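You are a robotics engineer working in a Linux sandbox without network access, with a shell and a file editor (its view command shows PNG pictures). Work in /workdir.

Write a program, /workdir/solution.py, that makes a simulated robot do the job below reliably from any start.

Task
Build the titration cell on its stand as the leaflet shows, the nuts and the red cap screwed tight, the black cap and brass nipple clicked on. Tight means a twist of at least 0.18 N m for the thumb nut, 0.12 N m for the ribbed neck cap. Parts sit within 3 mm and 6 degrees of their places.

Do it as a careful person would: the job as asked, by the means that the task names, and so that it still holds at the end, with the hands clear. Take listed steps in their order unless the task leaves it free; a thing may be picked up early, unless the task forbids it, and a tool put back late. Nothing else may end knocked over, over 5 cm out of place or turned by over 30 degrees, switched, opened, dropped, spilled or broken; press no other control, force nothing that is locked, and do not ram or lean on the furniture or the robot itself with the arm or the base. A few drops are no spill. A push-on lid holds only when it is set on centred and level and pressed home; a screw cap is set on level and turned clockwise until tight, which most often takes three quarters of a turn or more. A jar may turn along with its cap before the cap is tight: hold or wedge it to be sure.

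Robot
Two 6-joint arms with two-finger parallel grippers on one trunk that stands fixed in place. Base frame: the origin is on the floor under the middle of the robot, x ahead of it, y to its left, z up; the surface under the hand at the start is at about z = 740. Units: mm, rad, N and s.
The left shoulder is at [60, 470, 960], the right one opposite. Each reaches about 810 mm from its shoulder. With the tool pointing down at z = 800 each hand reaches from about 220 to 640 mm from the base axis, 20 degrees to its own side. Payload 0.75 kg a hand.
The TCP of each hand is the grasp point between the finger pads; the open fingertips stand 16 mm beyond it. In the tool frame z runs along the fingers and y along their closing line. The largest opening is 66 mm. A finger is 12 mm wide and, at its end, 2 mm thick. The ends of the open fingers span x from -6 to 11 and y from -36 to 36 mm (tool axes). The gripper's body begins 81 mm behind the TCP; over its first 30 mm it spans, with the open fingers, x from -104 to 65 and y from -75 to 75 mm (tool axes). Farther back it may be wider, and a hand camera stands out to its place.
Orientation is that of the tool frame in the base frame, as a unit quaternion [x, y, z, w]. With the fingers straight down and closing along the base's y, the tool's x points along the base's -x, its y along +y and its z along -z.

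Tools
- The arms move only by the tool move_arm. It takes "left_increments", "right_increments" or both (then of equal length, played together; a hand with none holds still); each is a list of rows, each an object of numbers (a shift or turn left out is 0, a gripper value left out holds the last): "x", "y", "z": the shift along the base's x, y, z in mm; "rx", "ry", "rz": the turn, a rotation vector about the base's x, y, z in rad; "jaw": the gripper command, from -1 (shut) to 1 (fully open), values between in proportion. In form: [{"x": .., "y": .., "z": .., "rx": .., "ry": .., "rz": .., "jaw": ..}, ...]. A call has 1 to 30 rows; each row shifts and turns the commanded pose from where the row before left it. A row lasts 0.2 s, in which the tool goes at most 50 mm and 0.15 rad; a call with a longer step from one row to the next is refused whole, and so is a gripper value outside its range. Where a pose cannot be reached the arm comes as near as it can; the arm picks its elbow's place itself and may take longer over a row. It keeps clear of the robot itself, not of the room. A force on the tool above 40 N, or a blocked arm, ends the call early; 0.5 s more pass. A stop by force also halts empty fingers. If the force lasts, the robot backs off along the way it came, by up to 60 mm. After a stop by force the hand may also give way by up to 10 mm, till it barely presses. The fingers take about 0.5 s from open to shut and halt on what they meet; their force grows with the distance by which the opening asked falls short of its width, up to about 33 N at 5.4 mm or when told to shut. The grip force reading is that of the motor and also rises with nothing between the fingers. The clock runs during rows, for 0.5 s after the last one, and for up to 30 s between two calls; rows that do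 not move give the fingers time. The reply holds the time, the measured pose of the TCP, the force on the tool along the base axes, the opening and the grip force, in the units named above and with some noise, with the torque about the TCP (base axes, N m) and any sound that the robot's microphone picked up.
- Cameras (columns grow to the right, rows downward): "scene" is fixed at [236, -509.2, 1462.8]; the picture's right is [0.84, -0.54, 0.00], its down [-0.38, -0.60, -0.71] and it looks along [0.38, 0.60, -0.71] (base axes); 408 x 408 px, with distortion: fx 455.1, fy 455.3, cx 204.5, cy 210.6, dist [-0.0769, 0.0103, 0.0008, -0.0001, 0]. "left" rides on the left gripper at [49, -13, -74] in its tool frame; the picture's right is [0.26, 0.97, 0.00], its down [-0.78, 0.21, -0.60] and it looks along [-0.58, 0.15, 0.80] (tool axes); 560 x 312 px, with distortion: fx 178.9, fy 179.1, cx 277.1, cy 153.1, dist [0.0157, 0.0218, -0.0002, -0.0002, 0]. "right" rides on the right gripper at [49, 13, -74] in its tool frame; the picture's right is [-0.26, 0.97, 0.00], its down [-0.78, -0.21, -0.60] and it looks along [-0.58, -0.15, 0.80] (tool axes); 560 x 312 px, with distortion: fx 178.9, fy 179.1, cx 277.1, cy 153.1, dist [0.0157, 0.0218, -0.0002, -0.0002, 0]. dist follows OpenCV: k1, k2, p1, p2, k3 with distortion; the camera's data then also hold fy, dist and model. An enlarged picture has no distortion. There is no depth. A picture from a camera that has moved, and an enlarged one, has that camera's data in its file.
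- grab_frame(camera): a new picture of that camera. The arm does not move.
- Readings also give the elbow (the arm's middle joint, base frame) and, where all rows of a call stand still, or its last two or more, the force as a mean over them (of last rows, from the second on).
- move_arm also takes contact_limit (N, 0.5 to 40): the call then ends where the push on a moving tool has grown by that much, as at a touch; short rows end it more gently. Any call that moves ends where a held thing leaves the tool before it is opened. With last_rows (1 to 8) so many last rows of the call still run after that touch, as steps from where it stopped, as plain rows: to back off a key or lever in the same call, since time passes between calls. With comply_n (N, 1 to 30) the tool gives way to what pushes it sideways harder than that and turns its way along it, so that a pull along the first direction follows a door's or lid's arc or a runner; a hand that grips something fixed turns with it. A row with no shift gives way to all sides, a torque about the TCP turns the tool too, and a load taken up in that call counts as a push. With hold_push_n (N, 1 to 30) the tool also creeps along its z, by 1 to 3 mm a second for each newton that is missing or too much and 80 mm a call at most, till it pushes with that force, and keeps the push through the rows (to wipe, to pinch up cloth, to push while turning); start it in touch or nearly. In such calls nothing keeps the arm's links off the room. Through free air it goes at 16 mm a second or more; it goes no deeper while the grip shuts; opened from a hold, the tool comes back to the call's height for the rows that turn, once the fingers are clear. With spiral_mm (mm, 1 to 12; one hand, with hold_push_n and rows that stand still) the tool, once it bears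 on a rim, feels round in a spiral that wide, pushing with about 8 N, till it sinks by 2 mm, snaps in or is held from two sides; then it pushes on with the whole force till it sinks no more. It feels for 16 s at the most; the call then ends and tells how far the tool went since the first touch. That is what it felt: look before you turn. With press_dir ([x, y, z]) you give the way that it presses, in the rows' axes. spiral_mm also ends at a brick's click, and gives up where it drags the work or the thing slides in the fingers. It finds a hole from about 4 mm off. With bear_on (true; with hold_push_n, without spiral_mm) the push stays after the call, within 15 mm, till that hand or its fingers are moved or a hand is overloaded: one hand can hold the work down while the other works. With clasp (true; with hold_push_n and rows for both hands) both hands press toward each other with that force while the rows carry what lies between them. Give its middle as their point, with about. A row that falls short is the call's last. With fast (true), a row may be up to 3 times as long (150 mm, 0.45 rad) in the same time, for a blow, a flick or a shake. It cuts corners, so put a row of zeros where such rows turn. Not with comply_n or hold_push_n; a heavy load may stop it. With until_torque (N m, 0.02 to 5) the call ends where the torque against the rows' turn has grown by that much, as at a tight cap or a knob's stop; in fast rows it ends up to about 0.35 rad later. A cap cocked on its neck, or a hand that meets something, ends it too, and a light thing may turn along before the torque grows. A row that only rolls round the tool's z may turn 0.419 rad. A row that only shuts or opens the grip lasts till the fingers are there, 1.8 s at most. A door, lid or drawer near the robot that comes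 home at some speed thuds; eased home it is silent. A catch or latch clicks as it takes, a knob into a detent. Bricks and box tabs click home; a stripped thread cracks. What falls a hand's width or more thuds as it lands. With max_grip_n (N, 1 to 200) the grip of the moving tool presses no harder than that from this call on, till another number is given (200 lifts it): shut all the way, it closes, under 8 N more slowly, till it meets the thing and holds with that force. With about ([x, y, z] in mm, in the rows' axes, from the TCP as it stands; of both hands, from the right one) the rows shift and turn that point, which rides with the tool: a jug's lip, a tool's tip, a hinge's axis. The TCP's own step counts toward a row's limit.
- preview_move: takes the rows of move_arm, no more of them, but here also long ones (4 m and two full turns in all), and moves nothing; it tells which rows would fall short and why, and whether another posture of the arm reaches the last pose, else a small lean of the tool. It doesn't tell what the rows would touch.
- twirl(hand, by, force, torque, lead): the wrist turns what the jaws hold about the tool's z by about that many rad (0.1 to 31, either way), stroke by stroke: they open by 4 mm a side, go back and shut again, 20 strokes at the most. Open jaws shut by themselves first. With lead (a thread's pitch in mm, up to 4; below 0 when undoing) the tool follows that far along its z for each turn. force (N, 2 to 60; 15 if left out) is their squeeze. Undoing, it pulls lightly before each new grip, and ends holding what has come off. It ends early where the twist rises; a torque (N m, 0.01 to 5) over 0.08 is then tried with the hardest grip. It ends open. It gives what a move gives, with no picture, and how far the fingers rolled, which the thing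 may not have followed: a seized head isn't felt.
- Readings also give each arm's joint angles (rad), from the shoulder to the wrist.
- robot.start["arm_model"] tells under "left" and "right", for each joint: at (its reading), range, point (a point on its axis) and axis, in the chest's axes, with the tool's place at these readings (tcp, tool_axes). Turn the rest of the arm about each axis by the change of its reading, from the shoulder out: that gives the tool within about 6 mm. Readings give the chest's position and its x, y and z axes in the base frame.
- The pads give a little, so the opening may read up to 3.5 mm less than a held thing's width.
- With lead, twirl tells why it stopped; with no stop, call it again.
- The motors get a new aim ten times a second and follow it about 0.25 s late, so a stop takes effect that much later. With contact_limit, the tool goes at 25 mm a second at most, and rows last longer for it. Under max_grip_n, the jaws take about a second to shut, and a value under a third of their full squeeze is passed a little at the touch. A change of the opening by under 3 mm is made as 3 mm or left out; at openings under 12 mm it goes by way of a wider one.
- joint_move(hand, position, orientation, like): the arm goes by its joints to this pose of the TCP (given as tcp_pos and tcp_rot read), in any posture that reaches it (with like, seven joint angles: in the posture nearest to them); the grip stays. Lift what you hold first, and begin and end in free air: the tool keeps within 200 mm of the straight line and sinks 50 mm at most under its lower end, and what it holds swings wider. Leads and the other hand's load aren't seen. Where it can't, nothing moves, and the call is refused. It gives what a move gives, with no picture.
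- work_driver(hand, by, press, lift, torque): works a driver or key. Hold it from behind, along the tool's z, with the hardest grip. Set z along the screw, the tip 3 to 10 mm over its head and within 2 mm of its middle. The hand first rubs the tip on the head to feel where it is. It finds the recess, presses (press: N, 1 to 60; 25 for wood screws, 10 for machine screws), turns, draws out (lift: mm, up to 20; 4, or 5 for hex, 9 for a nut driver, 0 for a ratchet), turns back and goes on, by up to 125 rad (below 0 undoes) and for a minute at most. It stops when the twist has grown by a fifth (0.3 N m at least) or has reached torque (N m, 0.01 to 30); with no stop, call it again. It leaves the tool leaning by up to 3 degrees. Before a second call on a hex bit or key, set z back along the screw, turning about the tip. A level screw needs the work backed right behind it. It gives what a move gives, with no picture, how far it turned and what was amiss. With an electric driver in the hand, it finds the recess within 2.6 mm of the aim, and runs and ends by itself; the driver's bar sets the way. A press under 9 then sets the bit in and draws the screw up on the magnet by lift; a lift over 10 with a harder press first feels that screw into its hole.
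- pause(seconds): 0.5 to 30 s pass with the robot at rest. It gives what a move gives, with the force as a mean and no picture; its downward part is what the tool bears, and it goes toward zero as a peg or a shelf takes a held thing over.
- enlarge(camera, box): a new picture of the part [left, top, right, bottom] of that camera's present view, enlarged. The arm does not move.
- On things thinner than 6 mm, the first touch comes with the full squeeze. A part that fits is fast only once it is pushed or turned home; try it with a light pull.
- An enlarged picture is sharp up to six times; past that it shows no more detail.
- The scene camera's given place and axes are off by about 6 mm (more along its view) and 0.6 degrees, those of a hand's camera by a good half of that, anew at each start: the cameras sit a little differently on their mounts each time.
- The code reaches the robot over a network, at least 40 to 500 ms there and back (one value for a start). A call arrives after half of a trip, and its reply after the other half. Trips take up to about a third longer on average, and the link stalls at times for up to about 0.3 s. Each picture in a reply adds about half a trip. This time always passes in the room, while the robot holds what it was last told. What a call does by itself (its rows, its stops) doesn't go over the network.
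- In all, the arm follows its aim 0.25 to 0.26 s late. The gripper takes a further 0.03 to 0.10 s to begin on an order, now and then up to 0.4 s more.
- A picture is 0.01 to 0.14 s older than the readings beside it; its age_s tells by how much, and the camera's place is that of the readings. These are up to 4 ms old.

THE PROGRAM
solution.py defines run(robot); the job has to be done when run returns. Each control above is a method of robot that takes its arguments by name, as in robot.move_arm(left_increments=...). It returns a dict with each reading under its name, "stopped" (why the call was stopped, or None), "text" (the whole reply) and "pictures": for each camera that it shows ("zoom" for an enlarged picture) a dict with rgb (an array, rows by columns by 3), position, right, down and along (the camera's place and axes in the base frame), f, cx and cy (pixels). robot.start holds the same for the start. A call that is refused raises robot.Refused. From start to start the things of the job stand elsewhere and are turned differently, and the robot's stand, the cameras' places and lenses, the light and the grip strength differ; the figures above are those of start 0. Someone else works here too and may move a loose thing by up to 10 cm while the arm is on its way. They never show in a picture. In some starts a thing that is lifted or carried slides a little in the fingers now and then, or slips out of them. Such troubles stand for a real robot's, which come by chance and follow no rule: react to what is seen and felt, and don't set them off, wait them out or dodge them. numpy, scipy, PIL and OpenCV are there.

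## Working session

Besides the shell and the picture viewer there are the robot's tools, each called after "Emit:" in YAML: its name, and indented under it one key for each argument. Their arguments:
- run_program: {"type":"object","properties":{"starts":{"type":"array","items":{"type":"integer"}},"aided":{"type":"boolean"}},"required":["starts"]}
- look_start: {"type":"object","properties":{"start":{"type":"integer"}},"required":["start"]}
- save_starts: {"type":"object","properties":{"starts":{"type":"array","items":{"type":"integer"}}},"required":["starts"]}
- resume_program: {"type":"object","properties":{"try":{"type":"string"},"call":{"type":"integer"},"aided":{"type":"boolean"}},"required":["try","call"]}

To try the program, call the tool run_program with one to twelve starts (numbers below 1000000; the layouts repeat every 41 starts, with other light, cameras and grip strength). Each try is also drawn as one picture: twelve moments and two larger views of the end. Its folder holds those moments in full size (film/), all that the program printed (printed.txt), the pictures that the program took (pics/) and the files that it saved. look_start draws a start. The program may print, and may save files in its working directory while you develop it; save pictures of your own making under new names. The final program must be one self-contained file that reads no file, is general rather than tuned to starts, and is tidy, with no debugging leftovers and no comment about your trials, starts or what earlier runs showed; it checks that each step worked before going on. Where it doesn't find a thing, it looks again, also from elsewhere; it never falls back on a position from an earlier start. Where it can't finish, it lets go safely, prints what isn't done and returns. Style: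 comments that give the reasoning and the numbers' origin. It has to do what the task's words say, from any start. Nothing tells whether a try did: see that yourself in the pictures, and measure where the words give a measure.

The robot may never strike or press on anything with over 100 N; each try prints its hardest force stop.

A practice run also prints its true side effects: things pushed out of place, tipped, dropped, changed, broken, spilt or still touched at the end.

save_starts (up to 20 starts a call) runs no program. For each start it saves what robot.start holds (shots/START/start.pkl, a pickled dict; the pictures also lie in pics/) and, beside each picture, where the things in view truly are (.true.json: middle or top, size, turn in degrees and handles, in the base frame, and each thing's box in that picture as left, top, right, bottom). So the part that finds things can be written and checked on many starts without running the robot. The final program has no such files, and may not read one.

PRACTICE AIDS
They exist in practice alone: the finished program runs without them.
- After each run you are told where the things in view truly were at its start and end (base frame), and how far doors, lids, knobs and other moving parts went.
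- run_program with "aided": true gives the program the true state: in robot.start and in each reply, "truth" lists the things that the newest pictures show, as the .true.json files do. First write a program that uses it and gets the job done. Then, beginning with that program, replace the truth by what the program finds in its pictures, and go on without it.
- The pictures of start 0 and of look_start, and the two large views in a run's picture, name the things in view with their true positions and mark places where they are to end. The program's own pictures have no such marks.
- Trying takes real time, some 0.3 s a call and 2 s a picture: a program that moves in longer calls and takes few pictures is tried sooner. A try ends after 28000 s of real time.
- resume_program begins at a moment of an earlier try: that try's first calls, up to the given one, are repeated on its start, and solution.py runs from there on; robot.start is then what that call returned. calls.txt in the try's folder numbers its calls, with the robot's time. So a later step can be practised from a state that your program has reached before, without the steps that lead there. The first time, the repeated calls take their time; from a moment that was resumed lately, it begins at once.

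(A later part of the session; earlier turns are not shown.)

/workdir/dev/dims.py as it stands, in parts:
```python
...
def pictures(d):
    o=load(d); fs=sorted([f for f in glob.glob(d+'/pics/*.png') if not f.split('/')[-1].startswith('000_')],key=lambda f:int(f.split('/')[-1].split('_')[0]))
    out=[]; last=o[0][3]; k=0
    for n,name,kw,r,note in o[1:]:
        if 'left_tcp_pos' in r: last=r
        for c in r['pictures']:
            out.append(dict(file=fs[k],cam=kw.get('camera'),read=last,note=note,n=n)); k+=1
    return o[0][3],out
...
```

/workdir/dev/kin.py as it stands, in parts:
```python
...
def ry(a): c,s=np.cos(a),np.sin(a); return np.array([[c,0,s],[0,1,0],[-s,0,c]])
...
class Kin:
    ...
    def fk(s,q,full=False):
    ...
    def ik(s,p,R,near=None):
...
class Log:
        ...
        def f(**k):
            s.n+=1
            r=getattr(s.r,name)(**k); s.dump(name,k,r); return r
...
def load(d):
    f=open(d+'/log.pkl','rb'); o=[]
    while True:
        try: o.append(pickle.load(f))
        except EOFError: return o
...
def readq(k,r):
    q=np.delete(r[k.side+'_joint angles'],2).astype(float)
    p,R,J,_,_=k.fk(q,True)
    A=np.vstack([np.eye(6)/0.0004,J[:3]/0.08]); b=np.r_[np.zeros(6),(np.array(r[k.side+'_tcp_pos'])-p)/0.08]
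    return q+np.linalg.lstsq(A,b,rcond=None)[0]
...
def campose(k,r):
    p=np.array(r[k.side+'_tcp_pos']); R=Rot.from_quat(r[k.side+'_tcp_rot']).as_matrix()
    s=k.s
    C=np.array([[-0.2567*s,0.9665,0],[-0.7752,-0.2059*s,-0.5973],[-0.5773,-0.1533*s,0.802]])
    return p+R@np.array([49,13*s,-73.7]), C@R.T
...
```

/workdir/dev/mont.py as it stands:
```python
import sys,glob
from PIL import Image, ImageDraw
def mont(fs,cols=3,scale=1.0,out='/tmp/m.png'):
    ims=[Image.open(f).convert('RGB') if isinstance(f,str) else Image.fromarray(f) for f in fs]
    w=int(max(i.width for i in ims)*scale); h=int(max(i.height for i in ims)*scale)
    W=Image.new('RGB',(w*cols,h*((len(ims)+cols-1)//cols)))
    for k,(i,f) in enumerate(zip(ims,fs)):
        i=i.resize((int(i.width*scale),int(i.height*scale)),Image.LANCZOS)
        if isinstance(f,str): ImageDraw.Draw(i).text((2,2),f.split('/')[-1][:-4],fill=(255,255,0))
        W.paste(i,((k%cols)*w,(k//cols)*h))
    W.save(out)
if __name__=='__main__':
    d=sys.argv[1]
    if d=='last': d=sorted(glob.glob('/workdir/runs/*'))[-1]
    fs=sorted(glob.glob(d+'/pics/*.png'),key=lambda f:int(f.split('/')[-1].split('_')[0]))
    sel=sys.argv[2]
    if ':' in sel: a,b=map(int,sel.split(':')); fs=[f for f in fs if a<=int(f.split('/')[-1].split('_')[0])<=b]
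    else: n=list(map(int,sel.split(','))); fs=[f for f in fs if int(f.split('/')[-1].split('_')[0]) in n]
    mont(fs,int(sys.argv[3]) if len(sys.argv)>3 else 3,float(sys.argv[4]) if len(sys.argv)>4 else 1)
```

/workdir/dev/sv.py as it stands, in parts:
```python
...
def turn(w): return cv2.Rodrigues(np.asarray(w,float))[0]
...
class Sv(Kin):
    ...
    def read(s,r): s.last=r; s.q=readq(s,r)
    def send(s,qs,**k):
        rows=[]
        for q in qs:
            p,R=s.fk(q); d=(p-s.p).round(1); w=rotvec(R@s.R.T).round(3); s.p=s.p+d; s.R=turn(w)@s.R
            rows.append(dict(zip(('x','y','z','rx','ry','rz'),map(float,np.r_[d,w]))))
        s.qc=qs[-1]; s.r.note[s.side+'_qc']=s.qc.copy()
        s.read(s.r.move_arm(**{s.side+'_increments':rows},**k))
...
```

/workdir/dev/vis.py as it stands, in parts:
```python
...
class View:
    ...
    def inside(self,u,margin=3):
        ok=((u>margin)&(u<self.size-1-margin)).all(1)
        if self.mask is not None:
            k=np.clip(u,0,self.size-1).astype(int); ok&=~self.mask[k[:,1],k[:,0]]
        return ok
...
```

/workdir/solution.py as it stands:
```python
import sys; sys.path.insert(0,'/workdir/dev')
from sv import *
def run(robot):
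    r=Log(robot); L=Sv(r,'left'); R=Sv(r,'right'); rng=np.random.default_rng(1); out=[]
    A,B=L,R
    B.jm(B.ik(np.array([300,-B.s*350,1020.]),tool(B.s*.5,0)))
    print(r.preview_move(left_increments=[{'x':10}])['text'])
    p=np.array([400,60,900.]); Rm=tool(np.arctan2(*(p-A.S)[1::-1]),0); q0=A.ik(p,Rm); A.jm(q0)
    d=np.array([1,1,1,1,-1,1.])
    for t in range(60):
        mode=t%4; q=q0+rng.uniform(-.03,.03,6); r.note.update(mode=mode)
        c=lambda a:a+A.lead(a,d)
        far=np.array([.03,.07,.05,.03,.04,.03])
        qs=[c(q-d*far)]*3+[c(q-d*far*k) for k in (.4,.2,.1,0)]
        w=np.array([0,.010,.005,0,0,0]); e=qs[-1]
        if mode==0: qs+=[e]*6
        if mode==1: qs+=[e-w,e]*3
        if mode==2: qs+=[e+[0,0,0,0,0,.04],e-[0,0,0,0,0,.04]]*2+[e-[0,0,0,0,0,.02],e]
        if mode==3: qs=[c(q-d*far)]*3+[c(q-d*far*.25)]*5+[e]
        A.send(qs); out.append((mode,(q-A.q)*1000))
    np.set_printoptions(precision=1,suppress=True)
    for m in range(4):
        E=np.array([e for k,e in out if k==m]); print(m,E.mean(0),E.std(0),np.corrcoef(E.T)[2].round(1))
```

Emit:
run_program:
  starts: [0]

```text
start 0: the program crashed; ended at 8 s after 5 calls; force stops 0; side effects: none; picture: runs/015_start0/film.png
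truly, at the start (base frame, mm): cell stand middle [466.0, 80.0, 813.0], turned -92.0 degrees; cell cup middle [625.0, 138.0, 777.0], turned -81.0 degrees; cell gasket middle [417.0, 219.0, 745.0], turned -93.0 degrees; cell head middle [359.0, 355.0, 754.0], turned -86.0 degrees; spacer middle [514.0, -58.0, 784.0], turned -90.0 degrees; spacer middle [514.0, -113.0, 784.0], turned -90.0 degrees; small stir bar middle [514.0, -168.0, 756.0], turned -90.0 degrees; joint sleeve middle [459.0, -58.0, 754.0], turned -90.0 degrees; joint sleeve middle [459.0, -113.0, 754.0], turned -90.0 degrees; joint sleeve middle [459.0, -168.0, 754.0], turned -90.0 degrees; septum plug middle [459.0, -223.0, 751.0], turned -90.0 degrees; generator electrode middle [653.0, -80.0, 806.0], turned -90.0 degrees; indicator electrode middle [653.0, -180.0, 810.0], turned -90.0 degrees; gas inlet middle [653.0, -30.0, 807.0], turned -90.0 degrees; bead tube middle [653.0, -130.0, 848.0], turned -90.0 degrees; vent stopper middle [514.0, -223.0, 754.0], turned -90.0 degrees
truly, at the end (base frame, mm): cell stand middle [466.0, 80.0, 813.0], turned -92.0 degrees; cell cup middle [625.0, 138.0, 777.0], turned -81.0 degrees; cell gasket middle [417.0, 219.0, 745.0], turned -93.0 degrees; cell head middle [359.0, 355.0, 754.0], turned -86.0 degrees; spacer middle [514.0, -58.0, 784.0], turned -90.0 degrees; spacer middle [514.0, -113.0, 784.0], turned -90.0 degrees; small stir bar middle [514.0, -168.0, 756.0], turned -90.0 degrees; joint sleeve middle [459.0, -113.0, 754.0], turned -90.0 degrees; joint sleeve middle [459.0, -168.0, 754.0], turned -90.0 degrees; septum plug middle [459.0, -223.0, 751.0], turned -90.0 degrees; generator electrode middle [653.0, -80.0, 806.0], turned -90.0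 degrees; indicator electrode middle [653.0, -180.0, 810.0], turned -90.0 degrees; gas inlet middle [653.0, -30.0, 807.0], turned -90.0 degrees; bead tube middle [653.0, -130.0, 848.0], turned -90.0 degrees; vent stopper middle [514.0, -223.0, 754.0], turned -90.0 degrees; thumb nut middle [617.0, 226.0, 748.0], turned -121.0 degrees
every row is in reach
Traceback (most recent call last):
  File "solution.py", line 20, in run
    A.send(qs); out.append((mode,(q-A.q)*1000))
    ~~~~~~^^^^
  File "/workdir/dev/sv.py", line 25, in send
    s.read(s.r.move_arm(**{s.side+'_increments':rows},**k))
           ~~~~~~~~~~~~^^^^^^^^^^^^^^^^^^^^^^^^^^^^^^^^^^^
  File "/workdir/dev/kin.py", line 49, in f
    r=getattr(s.r,name)(**k); s.dump(name,k,r); return r
Refused: row 1 steps farther than a row can; nothing moved
```

```bash
cd /workdir; python3 - <<'E'
s=open('solution.py').read()
s=s.replace("        A.send(qs);","        qs=[A.qc+(qs[0]-A.qc)*k/3 for k in (1,2)]+qs\n        A.send(qs);").replace("far=np.array([.03,.07,.05,.03,.04,.03])","far=np.array([.03,.06,.04,.03,.04,.03])")
s=s.replace("qs=[c(q-d*far)]*3+[c(q-d*far*.25)]*5+[e]","qs=[c(q-d*far)]*3+[c(q-d*far*.6)]+[c(q-d*far*.25)]*5+[e]")
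open('solution.py','w').write(s)
E
```

```text
(no output)
```

Emit:
run_program:
  starts: [0]

```text
start 0: the program ran to its end; ended at 223 s after 63 calls; force stops 0; side effects: none; picture: runs/016_start0/film.png
truly, at the start (base frame, mm): cell stand middle [466.0, 80.0, 813.0], turned -92.0 degrees; cell cup middle [625.0, 138.0, 777.0], turned -81.0 degrees; cell gasket middle [417.0, 219.0, 745.0], turned -93.0 degrees; cell head middle [359.0, 355.0, 754.0], turned -86.0 degrees; spacer middle [514.0, -58.0, 784.0], turned -90.0 degrees; spacer middle [514.0, -113.0, 784.0], turned -90.0 degrees; small stir bar middle [514.0, -168.0, 756.0], turned -90.0 degrees; joint sleeve middle [459.0, -58.0, 754.0], turned -90.0 degrees; joint sleeve middle [459.0, -113.0, 754.0], turned -90.0 degrees; joint sleeve middle [459.0, -168.0, 754.0], turned -90.0 degrees; septum plug middle [459.0, -223.0, 751.0], turned -90.0 degrees; generator electrode middle [653.0, -80.0, 806.0], turned -90.0 degrees; indicator electrode middle [653.0, -180.0, 810.0], turned -90.0 degrees; gas inlet middle [653.0, -30.0, 807.0], turned -90.0 degrees; bead tube middle [653.0, -130.0, 848.0], turned -90.0 degrees; vent stopper middle [514.0, -223.0, 754.0], turned -90.0 degrees
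truly, at the end (base frame, mm): cell stand middle [466.0, 80.0, 813.0], turned -92.0 degrees; cell cup middle [625.0, 138.0, 777.0], turned -81.0 degrees; cell gasket middle [417.0, 219.0, 745.0], turned -93.0 degrees; cell head middle [359.0, 355.0, 754.0], turned -86.0 degrees; spacer middle [514.0, -58.0, 784.0], turned -90.0 degrees; spacer middle [514.0, -113.0, 784.0], turned -90.0 degrees; small stir bar middle [514.0, -168.0, 756.0], turned -90.0 degrees; joint sleeve middle [459.0, -113.0, 754.0], turned -90.0 degrees; joint sleeve middle [459.0, -168.0, 754.0], turned -90.0 degrees; septum plug middle [459.0, -223.0, 751.0], turned -90.0 degrees; generator electrode middle [653.0, -80.0, 806.0], turned -90.0 degrees; indicator electrode middle [653.0, -180.0, 810.0], turned -90.0 degrees; gas inlet middle [653.0, -30.0, 807.0], turned -90.0 degrees; bead tube middle [653.0, -130.0, 848.0], turned -90.0 degrees; vent stopper middle [514.0, -223.0, 754.0], turned -90.0 degrees; thumb nut middle [617.0, 226.0, 748.0], turned -121.0 degrees
every row is in reach
0 [-0.6  3.3 -5.9  1.   5.5 -3.7] [0.8 2.6 3.9 2.5 3.2 3.1] [ 0.2 -0.8  1.  -0.4 -0.8  0.6]
1 [-1.7  4.3 -9.5 -0.3  8.7 -4.4] [0.6 2.1 3.9 1.4 3.4 3.8] [ 0.1 -0.6  1.  -0.4 -0.9  0.7]
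2 [-2.   0.1 -7.9 -1.3  6.  -1.1] [0.6 1.9 4.3 1.2 4.4 3.4] [ 0.1 -0.7  1.  -0.5 -0.9  0.5]
3 [-0.7  4.5 -5.8  2.   5.3 -3. ] [1.8 2.8 4.5 2.  3.8 4.7] [ 0.3 -0.8  1.  -0.1 -0.8  0.3]
```

```bash
cd /workdir; cat > /tmp/a.py <<'E'
import sys; sys.path.insert(0,'/workdir/dev')
from kin import *
np.set_printoptions(precision=2,suppress=True,linewidth=200)
o=load('runs/016_start0'); k=Kin('left',o[0][3]); X=[];E=[];M=[]
for n,name,kw,r,note in o:
    if name=='move_arm':
        q=readq(k,r); c=note['left_qc']; p,R=k.fk(c); rot=Rot.from_matrix(R); f={}
        qq=rot.as_quat(); qq*=np.sign(qq[1])
        for i in range(3): f['p%d'%i]=p[i]/1000; f['rv%d'%i]=(lambda v:v)(Rot.from_matrix(R@ry(np.pi)).as_rotvec())[i]; f['RV%d'%i]=(qq[:3]/np.linalg.norm(qq[:3])*2*np.arccos(qq[3]))[i]
        for i in range(4): f['q%d'%i]=qq[i]
        for s in ('xyz','zyx','yxz','xzy','zxy','yzx'):
            for i in range(3): f[s+str(i)]=rot.as_euler(s)[i]
        for i in range(3):
            for j in range(3): f['R%d%d'%(i,j)]=R[i,j]
        for i in range(6): f['j%d'%i]=c[i]
        X.append(f); E.append(q-c); M.append(note['mode'])
E=np.array(E); M=np.array(M)
for m in range(4): E[M==m]-=E[M==m].mean(0)
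res=[]
steps=1/np.arange(20,1200,1.0)
for key in X[0]:
    x=np.array([f[key] for f in X]); Z=np.exp(2j*np.pi*x[None]/steps[:,None])
    for j in range(6):
        s=abs(Z@E[:,j])/np.linalg.norm(E[:,j])/np.sqrt(len(x)/2); i=s.argmax(); res.append((s[i],key,j,steps[i]))
for r in sorted(res)[::-1][:16]: print('%.2f %s joint%d step %.5f'%r)
E
python3 /tmp/a.py
```

```text
0.58 yxz2 joint5 step 0.00248
0.58 xyz2 joint2 step 0.00096
0.57 R20 joint2 step 0.00108
0.57 xyz1 joint2 step 0.00108
0.56 zxy0 joint2 step 0.00204
0.56 yxz0 joint2 step 0.00108
0.54 rv0 joint0 step 0.00118
0.54 R11 joint5 step 0.00121
0.53 zyx0 joint1 step 0.00313
0.53 zyx0 joint5 step 0.00158
0.53 yzx1 joint5 step 0.00247
0.52 yzx2 joint5 step 0.00083
0.52 zxy0 joint4 step 0.00203
0.52 j1 joint3 step 0.00182
0.52 R01 joint3 step 0.00195
0.52 xyz2 joint4 step 0.00096
```

```bash
cd /workdir; cat >> /tmp/a.py <<'E'
np.set_printoptions(precision=0,suppress=True,linewidth=250)
for j in range(6): print(j,' '.join('%d'%round(x) for x in E[:,j]*1000))
np.set_printoptions(precision=2)
print(np.corrcoef(E.T)); p,R,J,_,_=k.fk(q,True); print((E@J.T).std(0)); print(q)
E
python3 /tmp/a.py | tail -14
```

```text
0 0 0 -1 -4 -1 0 0 0 1 -1 -1 -2 0 0 0 0 0 -1 0 -3 1 0 0 1 0 0 1 -1 0 0 0 0 0 -1 0 1 1 1 0 1 -1 0 0 0 1 1 1 2 0 1 1 3 0 0 0 1 -1 0 -1 1
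1 2 0 0 3 6 4 2 2 2 -1 -1 -3 1 1 2 0 1 2 2 5 -1 1 1 3 3 -2 3 -2 0 3 0 2 -1 -1 1 1 -3 1 -2 1 -3 0 -1 1 -4 1 -2 -1 -1 -4 -2 -6 1 -1 -4 -2 -4 -3 0 -3
2 -7 -4 -2 -5 -8 -6 -3 -5 -2 -1 -3 3 2 -4 -2 0 -3 1 -5 -4 1 -2 0 -7 -3 0 -7 6 -4 -6 2 -5 4 6 -5 5 4 0 -1 -1 4 6 3 -1 5 2 9 2 5 5 2 8 0 -1 6 -1 1 4 4 4
3 -2 1 2 1 5 2 1 4 3 1 -1 2 -3 -1 0 1 3 1 2 2 2 1 0 -2 1 -2 1 2 0 2 -2 -1 -1 2 0 1 -3 1 0 -2 0 0 -1 0 -3 -2 -2 -4 2 -2 -1 -1 -2 -1 2 0 -3 -2 0 -2
4 4 1 2 6 5 4 3 3 1 0 2 2 -2 5 5 -1 4 2 3 3 2 2 4 5 1 2 5 -1 0 5 1 4 -6 -5 1 -7 -2 0 0 -5 -3 -5 -5 -1 0 0 -11 0 -5 -5 0 -6 2 -1 -3 1 -3 -4 -7 -3
5 -6 -5 -4 -11 -2 -3 -3 -2 -5 -3 0 -7 1 -3 5 -1 -2 -3 -7 -2 -3 -6 0 5 1 1 -4 -3 0 -2 -1 -2 0 5 2 6 -1 2 4 3 0 0 1 0 4 7 4 2 5 4 3 5 3 2 1 4 3 5 -1 4
[[ 1.   -0.22  0.21 -0.36 -0.27  0.5 ]
 [-0.22  1.   -0.76  0.41  0.6  -0.37]
 [ 0.21 -0.76  1.   -0.31 -0.83  0.48]
 [-0.36  0.41 -0.31  1.    0.31 -0.45]
 [-0.27  0.6  -0.83  0.31  1.   -0.54]
 [ 0.5  -0.37  0.48 -0.45 -0.54  1.  ]]
[0.53 0.56 0.87 0.   0.   0.  ]
[ 0.86  0.68  1.06  0.    1.38 -0.02]
```

```bash
cd /workdir; cat > /tmp/a.py <<'E'
import sys; sys.path.insert(0,'/workdir/dev')
from sv import *
np.set_printoptions(precision=2,suppress=True,linewidth=200)
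def test(d,side,f,fp=lambda x:x):
    o=load(d); k=Kin(side,o[0][3]); E=[];M=[]
    for n,name,kw,r,note in o:
        if name=='joint_move' and kw['hand']==side: p=np.array(kw['position']); R=Rot.from_quat(kw['orientation']).as_matrix()
        if name=='move_arm' and side+'_increments' in kw:
            for row in kw[side+'_increments']:
                p=p+fp(np.array([row[a] for a in 'xyz'])); R=f(np.array([row[a] for a in('rx','ry','rz')]),R)
            E.append(readq(k,r)-k.ik(p,R)); M.append(note['mode'])
    E=np.array(E); M=np.array(M)
    for m in range(4): E[M==m]-=E[M==m].mean(0)
    return E.std(0)*1000
d='runs/016_start0'
print('exact',test(d,'left',lambda w,R:turn(w)@R))
for s in (np.radians(.1),np.radians(.05),np.radians(.01),0.002,0.005): print('round',s,test(d,'left',lambda w,R:turn((w/s).round()*s)@R))
for s in ('xyz','zyx','XYZ'): print(s,test(d,'left',lambda w,R:Rot.from_euler(s,w if s!='zyx' else w[::-1]).as_matrix()@R))
for s in (0.0011,0.0021,0.003): print('drop',s,test(d,'left',lambda w,R:turn(w*(np.linalg.norm(w)>s))@R))
def qr(R,n):
    return Rot.from_quat(Rot.from_matrix(R).as_quat().round(n)).as_matrix()
for n in (3,4): print('quat',n,test(d,'left',lambda w,R:qr(turn(w)@R,n)))
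print('rotvec sum',test(d,'left',lambda w,R:turn(w)@R,lambda x:x.round()))
E
python3 /tmp/a.py; head -c 1500 runs/016_start0/calls.txt; ls runs/016_start0
```

```text
exact [1.12 2.36 4.12 1.93 3.67 3.8 ]
round 0.0017453292519943296 [ 4.18  2.86  4.81 11.61  4.7  21.13]
round 0.0008726646259971648 [ 4.65  2.57  4.54 12.41  4.54 15.52]
round 0.00017453292519943296 [1.06 1.98 3.27 1.77 2.78 2.69]
round 0.002 [ 4.29  8.33 14.81 11.71 16.01 34.97]
round 0.005 [17.45  9.05 16.98 48.31 17.66 16.47]
xyz [ 1.24  2.14  3.54  2.33  3.4  16.72]
zyx [ 1.09  3.93  7.1   1.92  7.08 11.35]
XYZ [ 1.09  3.93  7.1   1.92  7.08 11.35]
drop 0.0011 [1.12 2.39 4.18 1.9  3.76 4.13]
drop 0.0021 [1.12 2.39 4.18 1.9  3.76 4.13]
drop 0.003 [1.12 2.39 4.18 1.9  3.76 4.13]
quat 3 [ 2.56  7.8  14.23  6.9  16.24  7.21]
quat 4 [1.05 2.47 4.29 1.73 3.83 3.51]
rotvec sum [ 2.03 15.32 10.02  1.89 11.77  3.46]
1 1.7 s joint_move
2 2.0 s preview_move
3 3.7 s joint_move
4 7.5 s move_arm
5 11.3 s move_arm
6 15.1 s move_arm
7 18.3 s move_arm
8 22.1 s move_arm
9 25.9 s move_arm
10 29.7 s move_arm
11 32.9 s move_arm
12 36.7 s move_arm
13 40.5 s move_arm
14 44.3 s move_arm
15 47.5 s move_arm
16 51.2 s move_arm
17 55.0 s move_arm
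18 58.9 s move_arm
19 62.1 s move_arm
20 65.8 s move_arm
21 69.6 s move_arm
22 73.4 s move_arm
23 76.6 s move_arm
24 80.4 s move_arm
25 84.2 s move_arm
26 87.9 s move_arm
27 91.2 s move_arm
28 95.0 s move_arm
29 98.8 s move_arm
30 102.6 s move_arm
31 105.8 s move_arm
32 109.6 s move_arm
33 113.4 s move_arm
34 117.2 s move_arm
35 120.4 s move_arm
36 124.2 s move_arm
37 128.2 s move_arm
38 131.9 s move_arm
39 135.1 s move_arm
40 138.9 s move_arm
41 142.8 s move_arm
42 146.6 s move_arm
43 149.8 s move_arm
44 153.6 s move_arm
45 157.4 s move_arm
46 161.2 s move_arm
47 164.3 s move_arm
48 168.1 s move_arm
49 171.9 s move_arm
50 175.7 s move_arm
51 178.9 s move_arm
52 182.8 s move_arm
53 186.6 s move_arm
54 190.3 s move_arm
55 193.5 s move_arm
56 197.4 s move_arm
57 201.1 s move_arm
58 204.9 s move_arm
59 208.1 s move_arm
60 211.9 s move_arm
61 215.7 s move_arm
62 219.5 s move_arm
63 222.6 s move_arm
calls.txt
film
film.png
log.pkl
pics
printed.txt
solution.py
```

```bash
cd /workdir; cat > /tmp/a.py <<'E'
import sys; sys.path.insert(0,'/workdir/dev')
from sv import *
np.set_printoptions(precision=2,suppress=True,linewidth=200)
def series(d,side,f,fp=lambda x:x):
    o=load(d); k=Kin(side,o[0][3]); E=[];D=[];C=[]; prev=None
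    for n,name,kw,r,note in o:
        if name=='joint_move' and kw['hand']==side: p=np.array(kw['position']); R=Rot.from_quat(kw['orientation']).as_matrix(); c=k.ik(p,R); dd=np.zeros(6)
        if name=='move_arm' and side+'_increments' in kw:
            for row in kw[side+'_increments']:
                p=p+fp(np.array([row[a] for a in 'xyz'])); R=f(np.array([row[a] for a in('rx','ry','rz')]),R)
                c2=k.ik(p,R); dd=np.where(abs(c2-c)>.002,np.sign(c2-c),dd); c=c2
            E.append(readq(k,r)-c); D.append(dd); C.append(c)
    E=np.array(E); D=np.array(D)
    for j in range(6):
        for s in (-1,0,1):
            m=D[:,j]==s
            if m.any(): E[m,j]-=E[m,j].mean()
    return E,np.array(C)
for s in (1e-9,np.radians(.01),1e-4,1e-3,np.radians(.1),np.radians(.001)):
  for sp in (1e-9,.1):
    print('%.5f %.1f'%(s,sp),np.vstack([series('runs/012_start%d'%i,sd,lambda w,R:turn((w/s).round()*s)@R,lambda x:(x/sp).round()*sp)[0] for i in range(4) for sd in('left','right')]).std(0)*1000)
for s in (1e-9,np.radians(.01)):
    print(np.vstack([series('runs/013_start%d'%i,sd,lambda w,R:turn((w/s).round()*s)@R)[0] for i in (0,2) for sd in('left','right')]).std(0)*1000)
E
python3 /tmp/a.py
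```

```text
0.00000 0.0 [2.12 9.06 5.81 4.15 4.36 4.77]
0.00000 0.1 [2.12 8.95 5.6  4.29 4.24 4.82]
0.00017 0.0 [2.13 9.03 5.76 4.06 4.33 4.68]
0.00017 0.1 [2.14 8.93 5.61 4.19 4.25 4.69]
0.00010 0.0 [2.13 9.07 5.88 4.22 4.49 4.85]
0.00010 0.1 [2.11 8.96 5.65 4.35 4.37 4.88]
0.00100 0.0 [2.57 9.21 6.63 6.2  6.24 6.99]
0.00100 0.1 [2.55 9.02 6.58 6.29 6.26 7.  ]
0.00175 0.0 [ 3.64  9.75  9.11  9.16 10.04  9.69]
0.00175 0.1 [3.58 9.62 8.79 9.17 9.76 9.72]
0.00002 0.0 [2.12 9.06 5.8  4.15 4.35 4.78]
0.00002 0.1 [2.12 8.95 5.59 4.3  4.24 4.82]
[1.87 4.43 5.16 3.3  4.48 3.56]
[1.88 4.45 5.18 3.29 4.47 3.57]
```

```bash
cd /workdir; cat > src/10_geometry.py <<'E'
import itertools

import cv2
import numpy as np
from scipy.spatial import ConvexHull
from scipy.spatial.transform import Rotation

EX, EY, EZ = np.eye(3)
DEG = np.pi / 180


class Trouble(Exception):
    """A step cannot be done; the text says what is amiss."""


# ----------------------------------------------------------------------------
# Geometry. Lengths are in mm and angles in rad; a pose is a pair (p, R).
# ----------------------------------------------------------------------------

def norm(v):
    return np.linalg.norm(v, axis=-1)


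def unit(v):
    v = np.asarray(v, float)
    return v / np.maximum(norm(v), 1e-12)[..., None]


def wrap(angle):
    return (angle + np.pi) % (2 * np.pi) - np.pi


def turn(w):
    """The rotation matrix of a rotation vector."""
    return cv2.Rodrigues(np.asarray(w, float))[0]


def rotvec(R):
    return Rotation.from_matrix(R).as_rotvec()


def ry(angle):
    c, s = np.cos(angle), np.sin(angle)
    return np.array([[c, 0, s], [0, 1, 0], [-s, 0, c]])


def rz(angle):
    c, s = np.cos(angle), np.sin(angle)
    return np.array([[c, -s, 0], [s, c, 0], [0, 0, 1]])


def bearing(v):
    return np.arctan2(v[1], v[0])


def swing(a, b):
    """The shortest rotation that takes the direction a to the direction b."""
    axis = np.cross(a, b)
    return turn(unit(axis) * np.arctan2(norm(axis), np.dot(a, b)))


def lean(R):
    """The angle between a frame's z and its parent's."""
    return np.arccos(np.clip(R[2, 2], -1, 1))


def tool(azimuth, tilt, roll=0.0):
    """A hand pointing down, its fingers then swung out by tilt toward azimuth."""
    return rz(azimuth) @ ry(np.pi - tilt) @ rz(roll)


def twist_map(p, R, about):
    """Takes a small shift and turn of the point p, in the axes R, to the
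    shift of the point `about` and the turn, in the base's axes."""
    return np.block([[R, np.cross(R.T, about - p).T], [np.zeros((3, 3)), R]])


class Lathe:
    """A solid of revolution about z: a closed profile of (radius, height),
    running outward along the bottom, up the outside and back over the top.

    glass: hides nothing.  plain: corners that leave no line in a picture.
    lines: further circles that do.  drawn=False: only blocks views and moves.
    """

    def __init__(self, profile, at=(0, 0, 0), glass=False, plain=(), lines=(), drawn=True):
        self.profile, self.at = np.array(profile, float), np.array(at, float)
        self.glass, self.plain, self.lines, self.drawn = glass, plain, lines, drawn
        self.sides = np.roll(self.profile, -1, 0) - self.profile
        self.radius = self.profile[:, 0].max()
        self.corners = self.at + list(itertools.product(
            (-self.radius, self.radius), (-self.radius, self.radius),
            (self.profile[:, 1].min(), self.profile[:, 1].max())))

    def edges(self, eye, step):
        """Points, tangents and outward normals of its circles and its outline."""
        def ring(r, z, normal, a):
            c, s = np.cos(a), np.sin(a)
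            return (np.stack([r * c, r * s, z + 0 * a], 1), np.stack([-s, c, 0 * a], 1),
                    np.stack([normal[0] * c, normal[0] * s, normal[1] + 0 * a], 1))

        def around(r):
            count = max(12, int(2 * np.pi * r / step))
            return (np.arange(count) + 0.5) * 2 * np.pi / count

        eye = eye - self.at
        normals = unit(self.sides[:, ::-1] * [1, -1])
        found = [ring(r, z, (0.7, 0.7), around(r)) for r, z in self.lines]
        for i, ((r, z), side, normal) in enumerate(zip(self.profile, self.sides, normals)):
            if r > 0 and i not in self.plain:
                found.append(ring(r, z, unit(normal + normals[i - 1]), around(r)))
            # The outline of a cone is the two lines where a ray just grazes it.
            if side[1] > 0.5 * step:
                cos = (r - normal[1] * (eye[2] - z) / normal[0]) / max(norm(eye[:2]), 1e-6)
                count = max(1, int(norm(side) / step))
                k = (np.arange(count) + 0.5) / count
                for sign in (1, -1) if abs(cos) < 1 else ():
                    a = np.full(count, bearing(eye) + sign * np.arccos(cos))
                    P, _, N = ring(r + k * side[0], z + k * side[1], normal, a)
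                    found.append((P, ring(0, 0, unit(side), a)[2], N))
        P, T, N = (np.vstack(a) for a in zip(*found))
        return P + self.at, T, N

    def hides(self, eye, P):
        """Which of the sight lines from the eye to the points it cuts."""
        hidden = np.zeros(len(P), bool)
        o, d = eye - self.at, P - eye
        dd, od, oo = (d[:, :2] ** 2).sum(1) + 1e-9, d[:, :2] @ o[:2], o[:2] @ o[:2]
        near = np.flatnonzero(oo - od * od / dd < self.radius ** 2)
        if self.glass or not len(near):
            return hidden
        dd, od, dz = dd[near], od[near], d[near, 2] + 1e-9
        for (r0, z0), (r1, z1) in zip(self.profile, self.profile + self.sides):
            if abs(z1 - z0) < 1e-6:
                t = (z0 - o[2]) / dz
                rr = oo + 2 * t * od + t * t * dd
                hidden[near] |= (t > 0) & (t < 1) & ((rr - r0 * r0) * (rr - r1 * r1) < 0)
            elif r0 + r1 > 0:
                k = (r1 - r0) / (z1 - z0)
                m = r0 + k * (o[2] - z0)
                a, b = dd - (k * dz) ** 2 + 1e-12, od - m * k * dz
                square = b * b - a * (oo - m * m)
                for sign in (1, -1):
                    t = (sign * np.sqrt(np.maximum(square, 0)) - b) / a
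                    z = o[2] + t * dz
                    hidden[near] |= (square > 0) & (t > 0) & (t < 1) & ((z - z0) * (z - z1) < 0)
        return hidden

    def distance(self, P):
        """From the points to its surface; below zero inside."""
        d = (np.c_[norm((P - self.at)[:, :2]), P[:, 2] - self.at[2]])[:, None] - self.profile
        t = np.clip((d * self.sides).sum(2) / ((self.sides ** 2).sum(1) + 1e-9), 0, 1)
        level = d[..., 1] / (self.sides[:, 1] + 1e-9)
        crossed = (level >= 0) & (level < 1) & (d[..., 0] < level * self.sides[:, 0])
        return norm(d - t[..., None] * self.sides).min(1) * np.where(crossed.sum(1) % 2, -1, 1)


class Hull:
    """The convex solid spanned by some corners. It blocks views and moves."""
    drawn = False

    def __init__(self, corners):
        self.corners = np.array(corners, float)
        self.mesh = ConvexHull(self.corners)
        self.planes = np.unique(self.mesh.equations.round(6), axis=0)

    def hides(self, eye, P):
        rate = (P - eye) @ self.planes[:, :3].T + 1e-9
        t = -(self.planes[:, :3] @ eye + self.planes[:, 3]) / rate
        enter = np.where(rate < 0, t, 0).max(1)
        return np.maximum(enter, 0) < np.where(rate > 0, t, 1).min(1).clip(max=1)

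    def distance(self, P):
        return (P @ self.planes[:, :3].T + self.planes[:, 3]).max(1)


class Block(Hull):
    """A box between two corners, whose twelve edges show in pictures."""

    def __init__(self, low, high, drawn=True):
        super().__init__(list(itertools.product(*zip(low, high))))
        self.middle, self.half = np.add(high, low) / 2, np.subtract(high, low) / 2
        self.drawn = drawn

    def edges(self, eye, step):
        found, axes = [], np.eye(3)
        for a, s1, s2 in itertools.product(range(3), (1, -1), (1, -1)):
            count = max(1, int(2 * self.half[a] / step))
            k = (2 * np.arange(count)[:, None] + 1) / count - 1
            side = s1 * axes[a - 1] + s2 * axes[a - 2]
            found.append((self.middle + (side + k * axes[a]) * self.half,
                          axes[a] + 0 * k, 0.7 * side + 0 * k))
        return tuple(np.vstack(a) for a in zip(*found))

    def distance(self, P):
        out = abs(P - self.middle) - self.half
        return norm(np.maximum(out, 0)) + np.minimum(out.max(1), 0)
E
python3 - <<'E'
import sys; sys.path.insert(0,'/workdir/dev')
from dims import *
import json
st,P=pictures('/workdir/runs/012_start2'); p=P[3]; j=json.load(open(p['file'][:-4]+'.json')); print(j)
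from kin import campose
k=Kin('left',st); print(campose(k,p['read']))
print({a:b for a,b in st['pictures']['left'].items()})
E
```

```text
{'position': [334.1, 420.3, 962.5], 'right': [0.0959, 0.9919, -0.0843], 'down': [0.6264, 0.0058, 0.7794], 'along': [0.7736, -0.1275, -0.6207], 'f': 584.3, 'cx': 278.9, 'cy': 370.0, 'age_s': 0.022}
(array([333.04085945, 419.92187572, 962.18427517]), array([[ 0.09589374,  0.9916966 , -0.08578679],
       [ 0.62755094,  0.00668016,  0.77860923],
       [ 0.77269581, -0.12851859, -0.6216143 ]]))
{'position': array([ 350.3,  186.5, 1064.2]), 'right': array([-0.2548,  0.9669,  0.0086]), 'down': array([0.7827, 0.201 , 0.589 ]), 'along': array([ 0.5678,  0.1568, -0.8081]), 'f': 178.9, 'cx': 277.1, 'cy': 153.1, 'fy': 179.1, 'dist': array([ 0.0157,  0.0218, -0.0002, -0.0002,  0.    ]), 'model': 'radial', 'age_s': 0.051}
```

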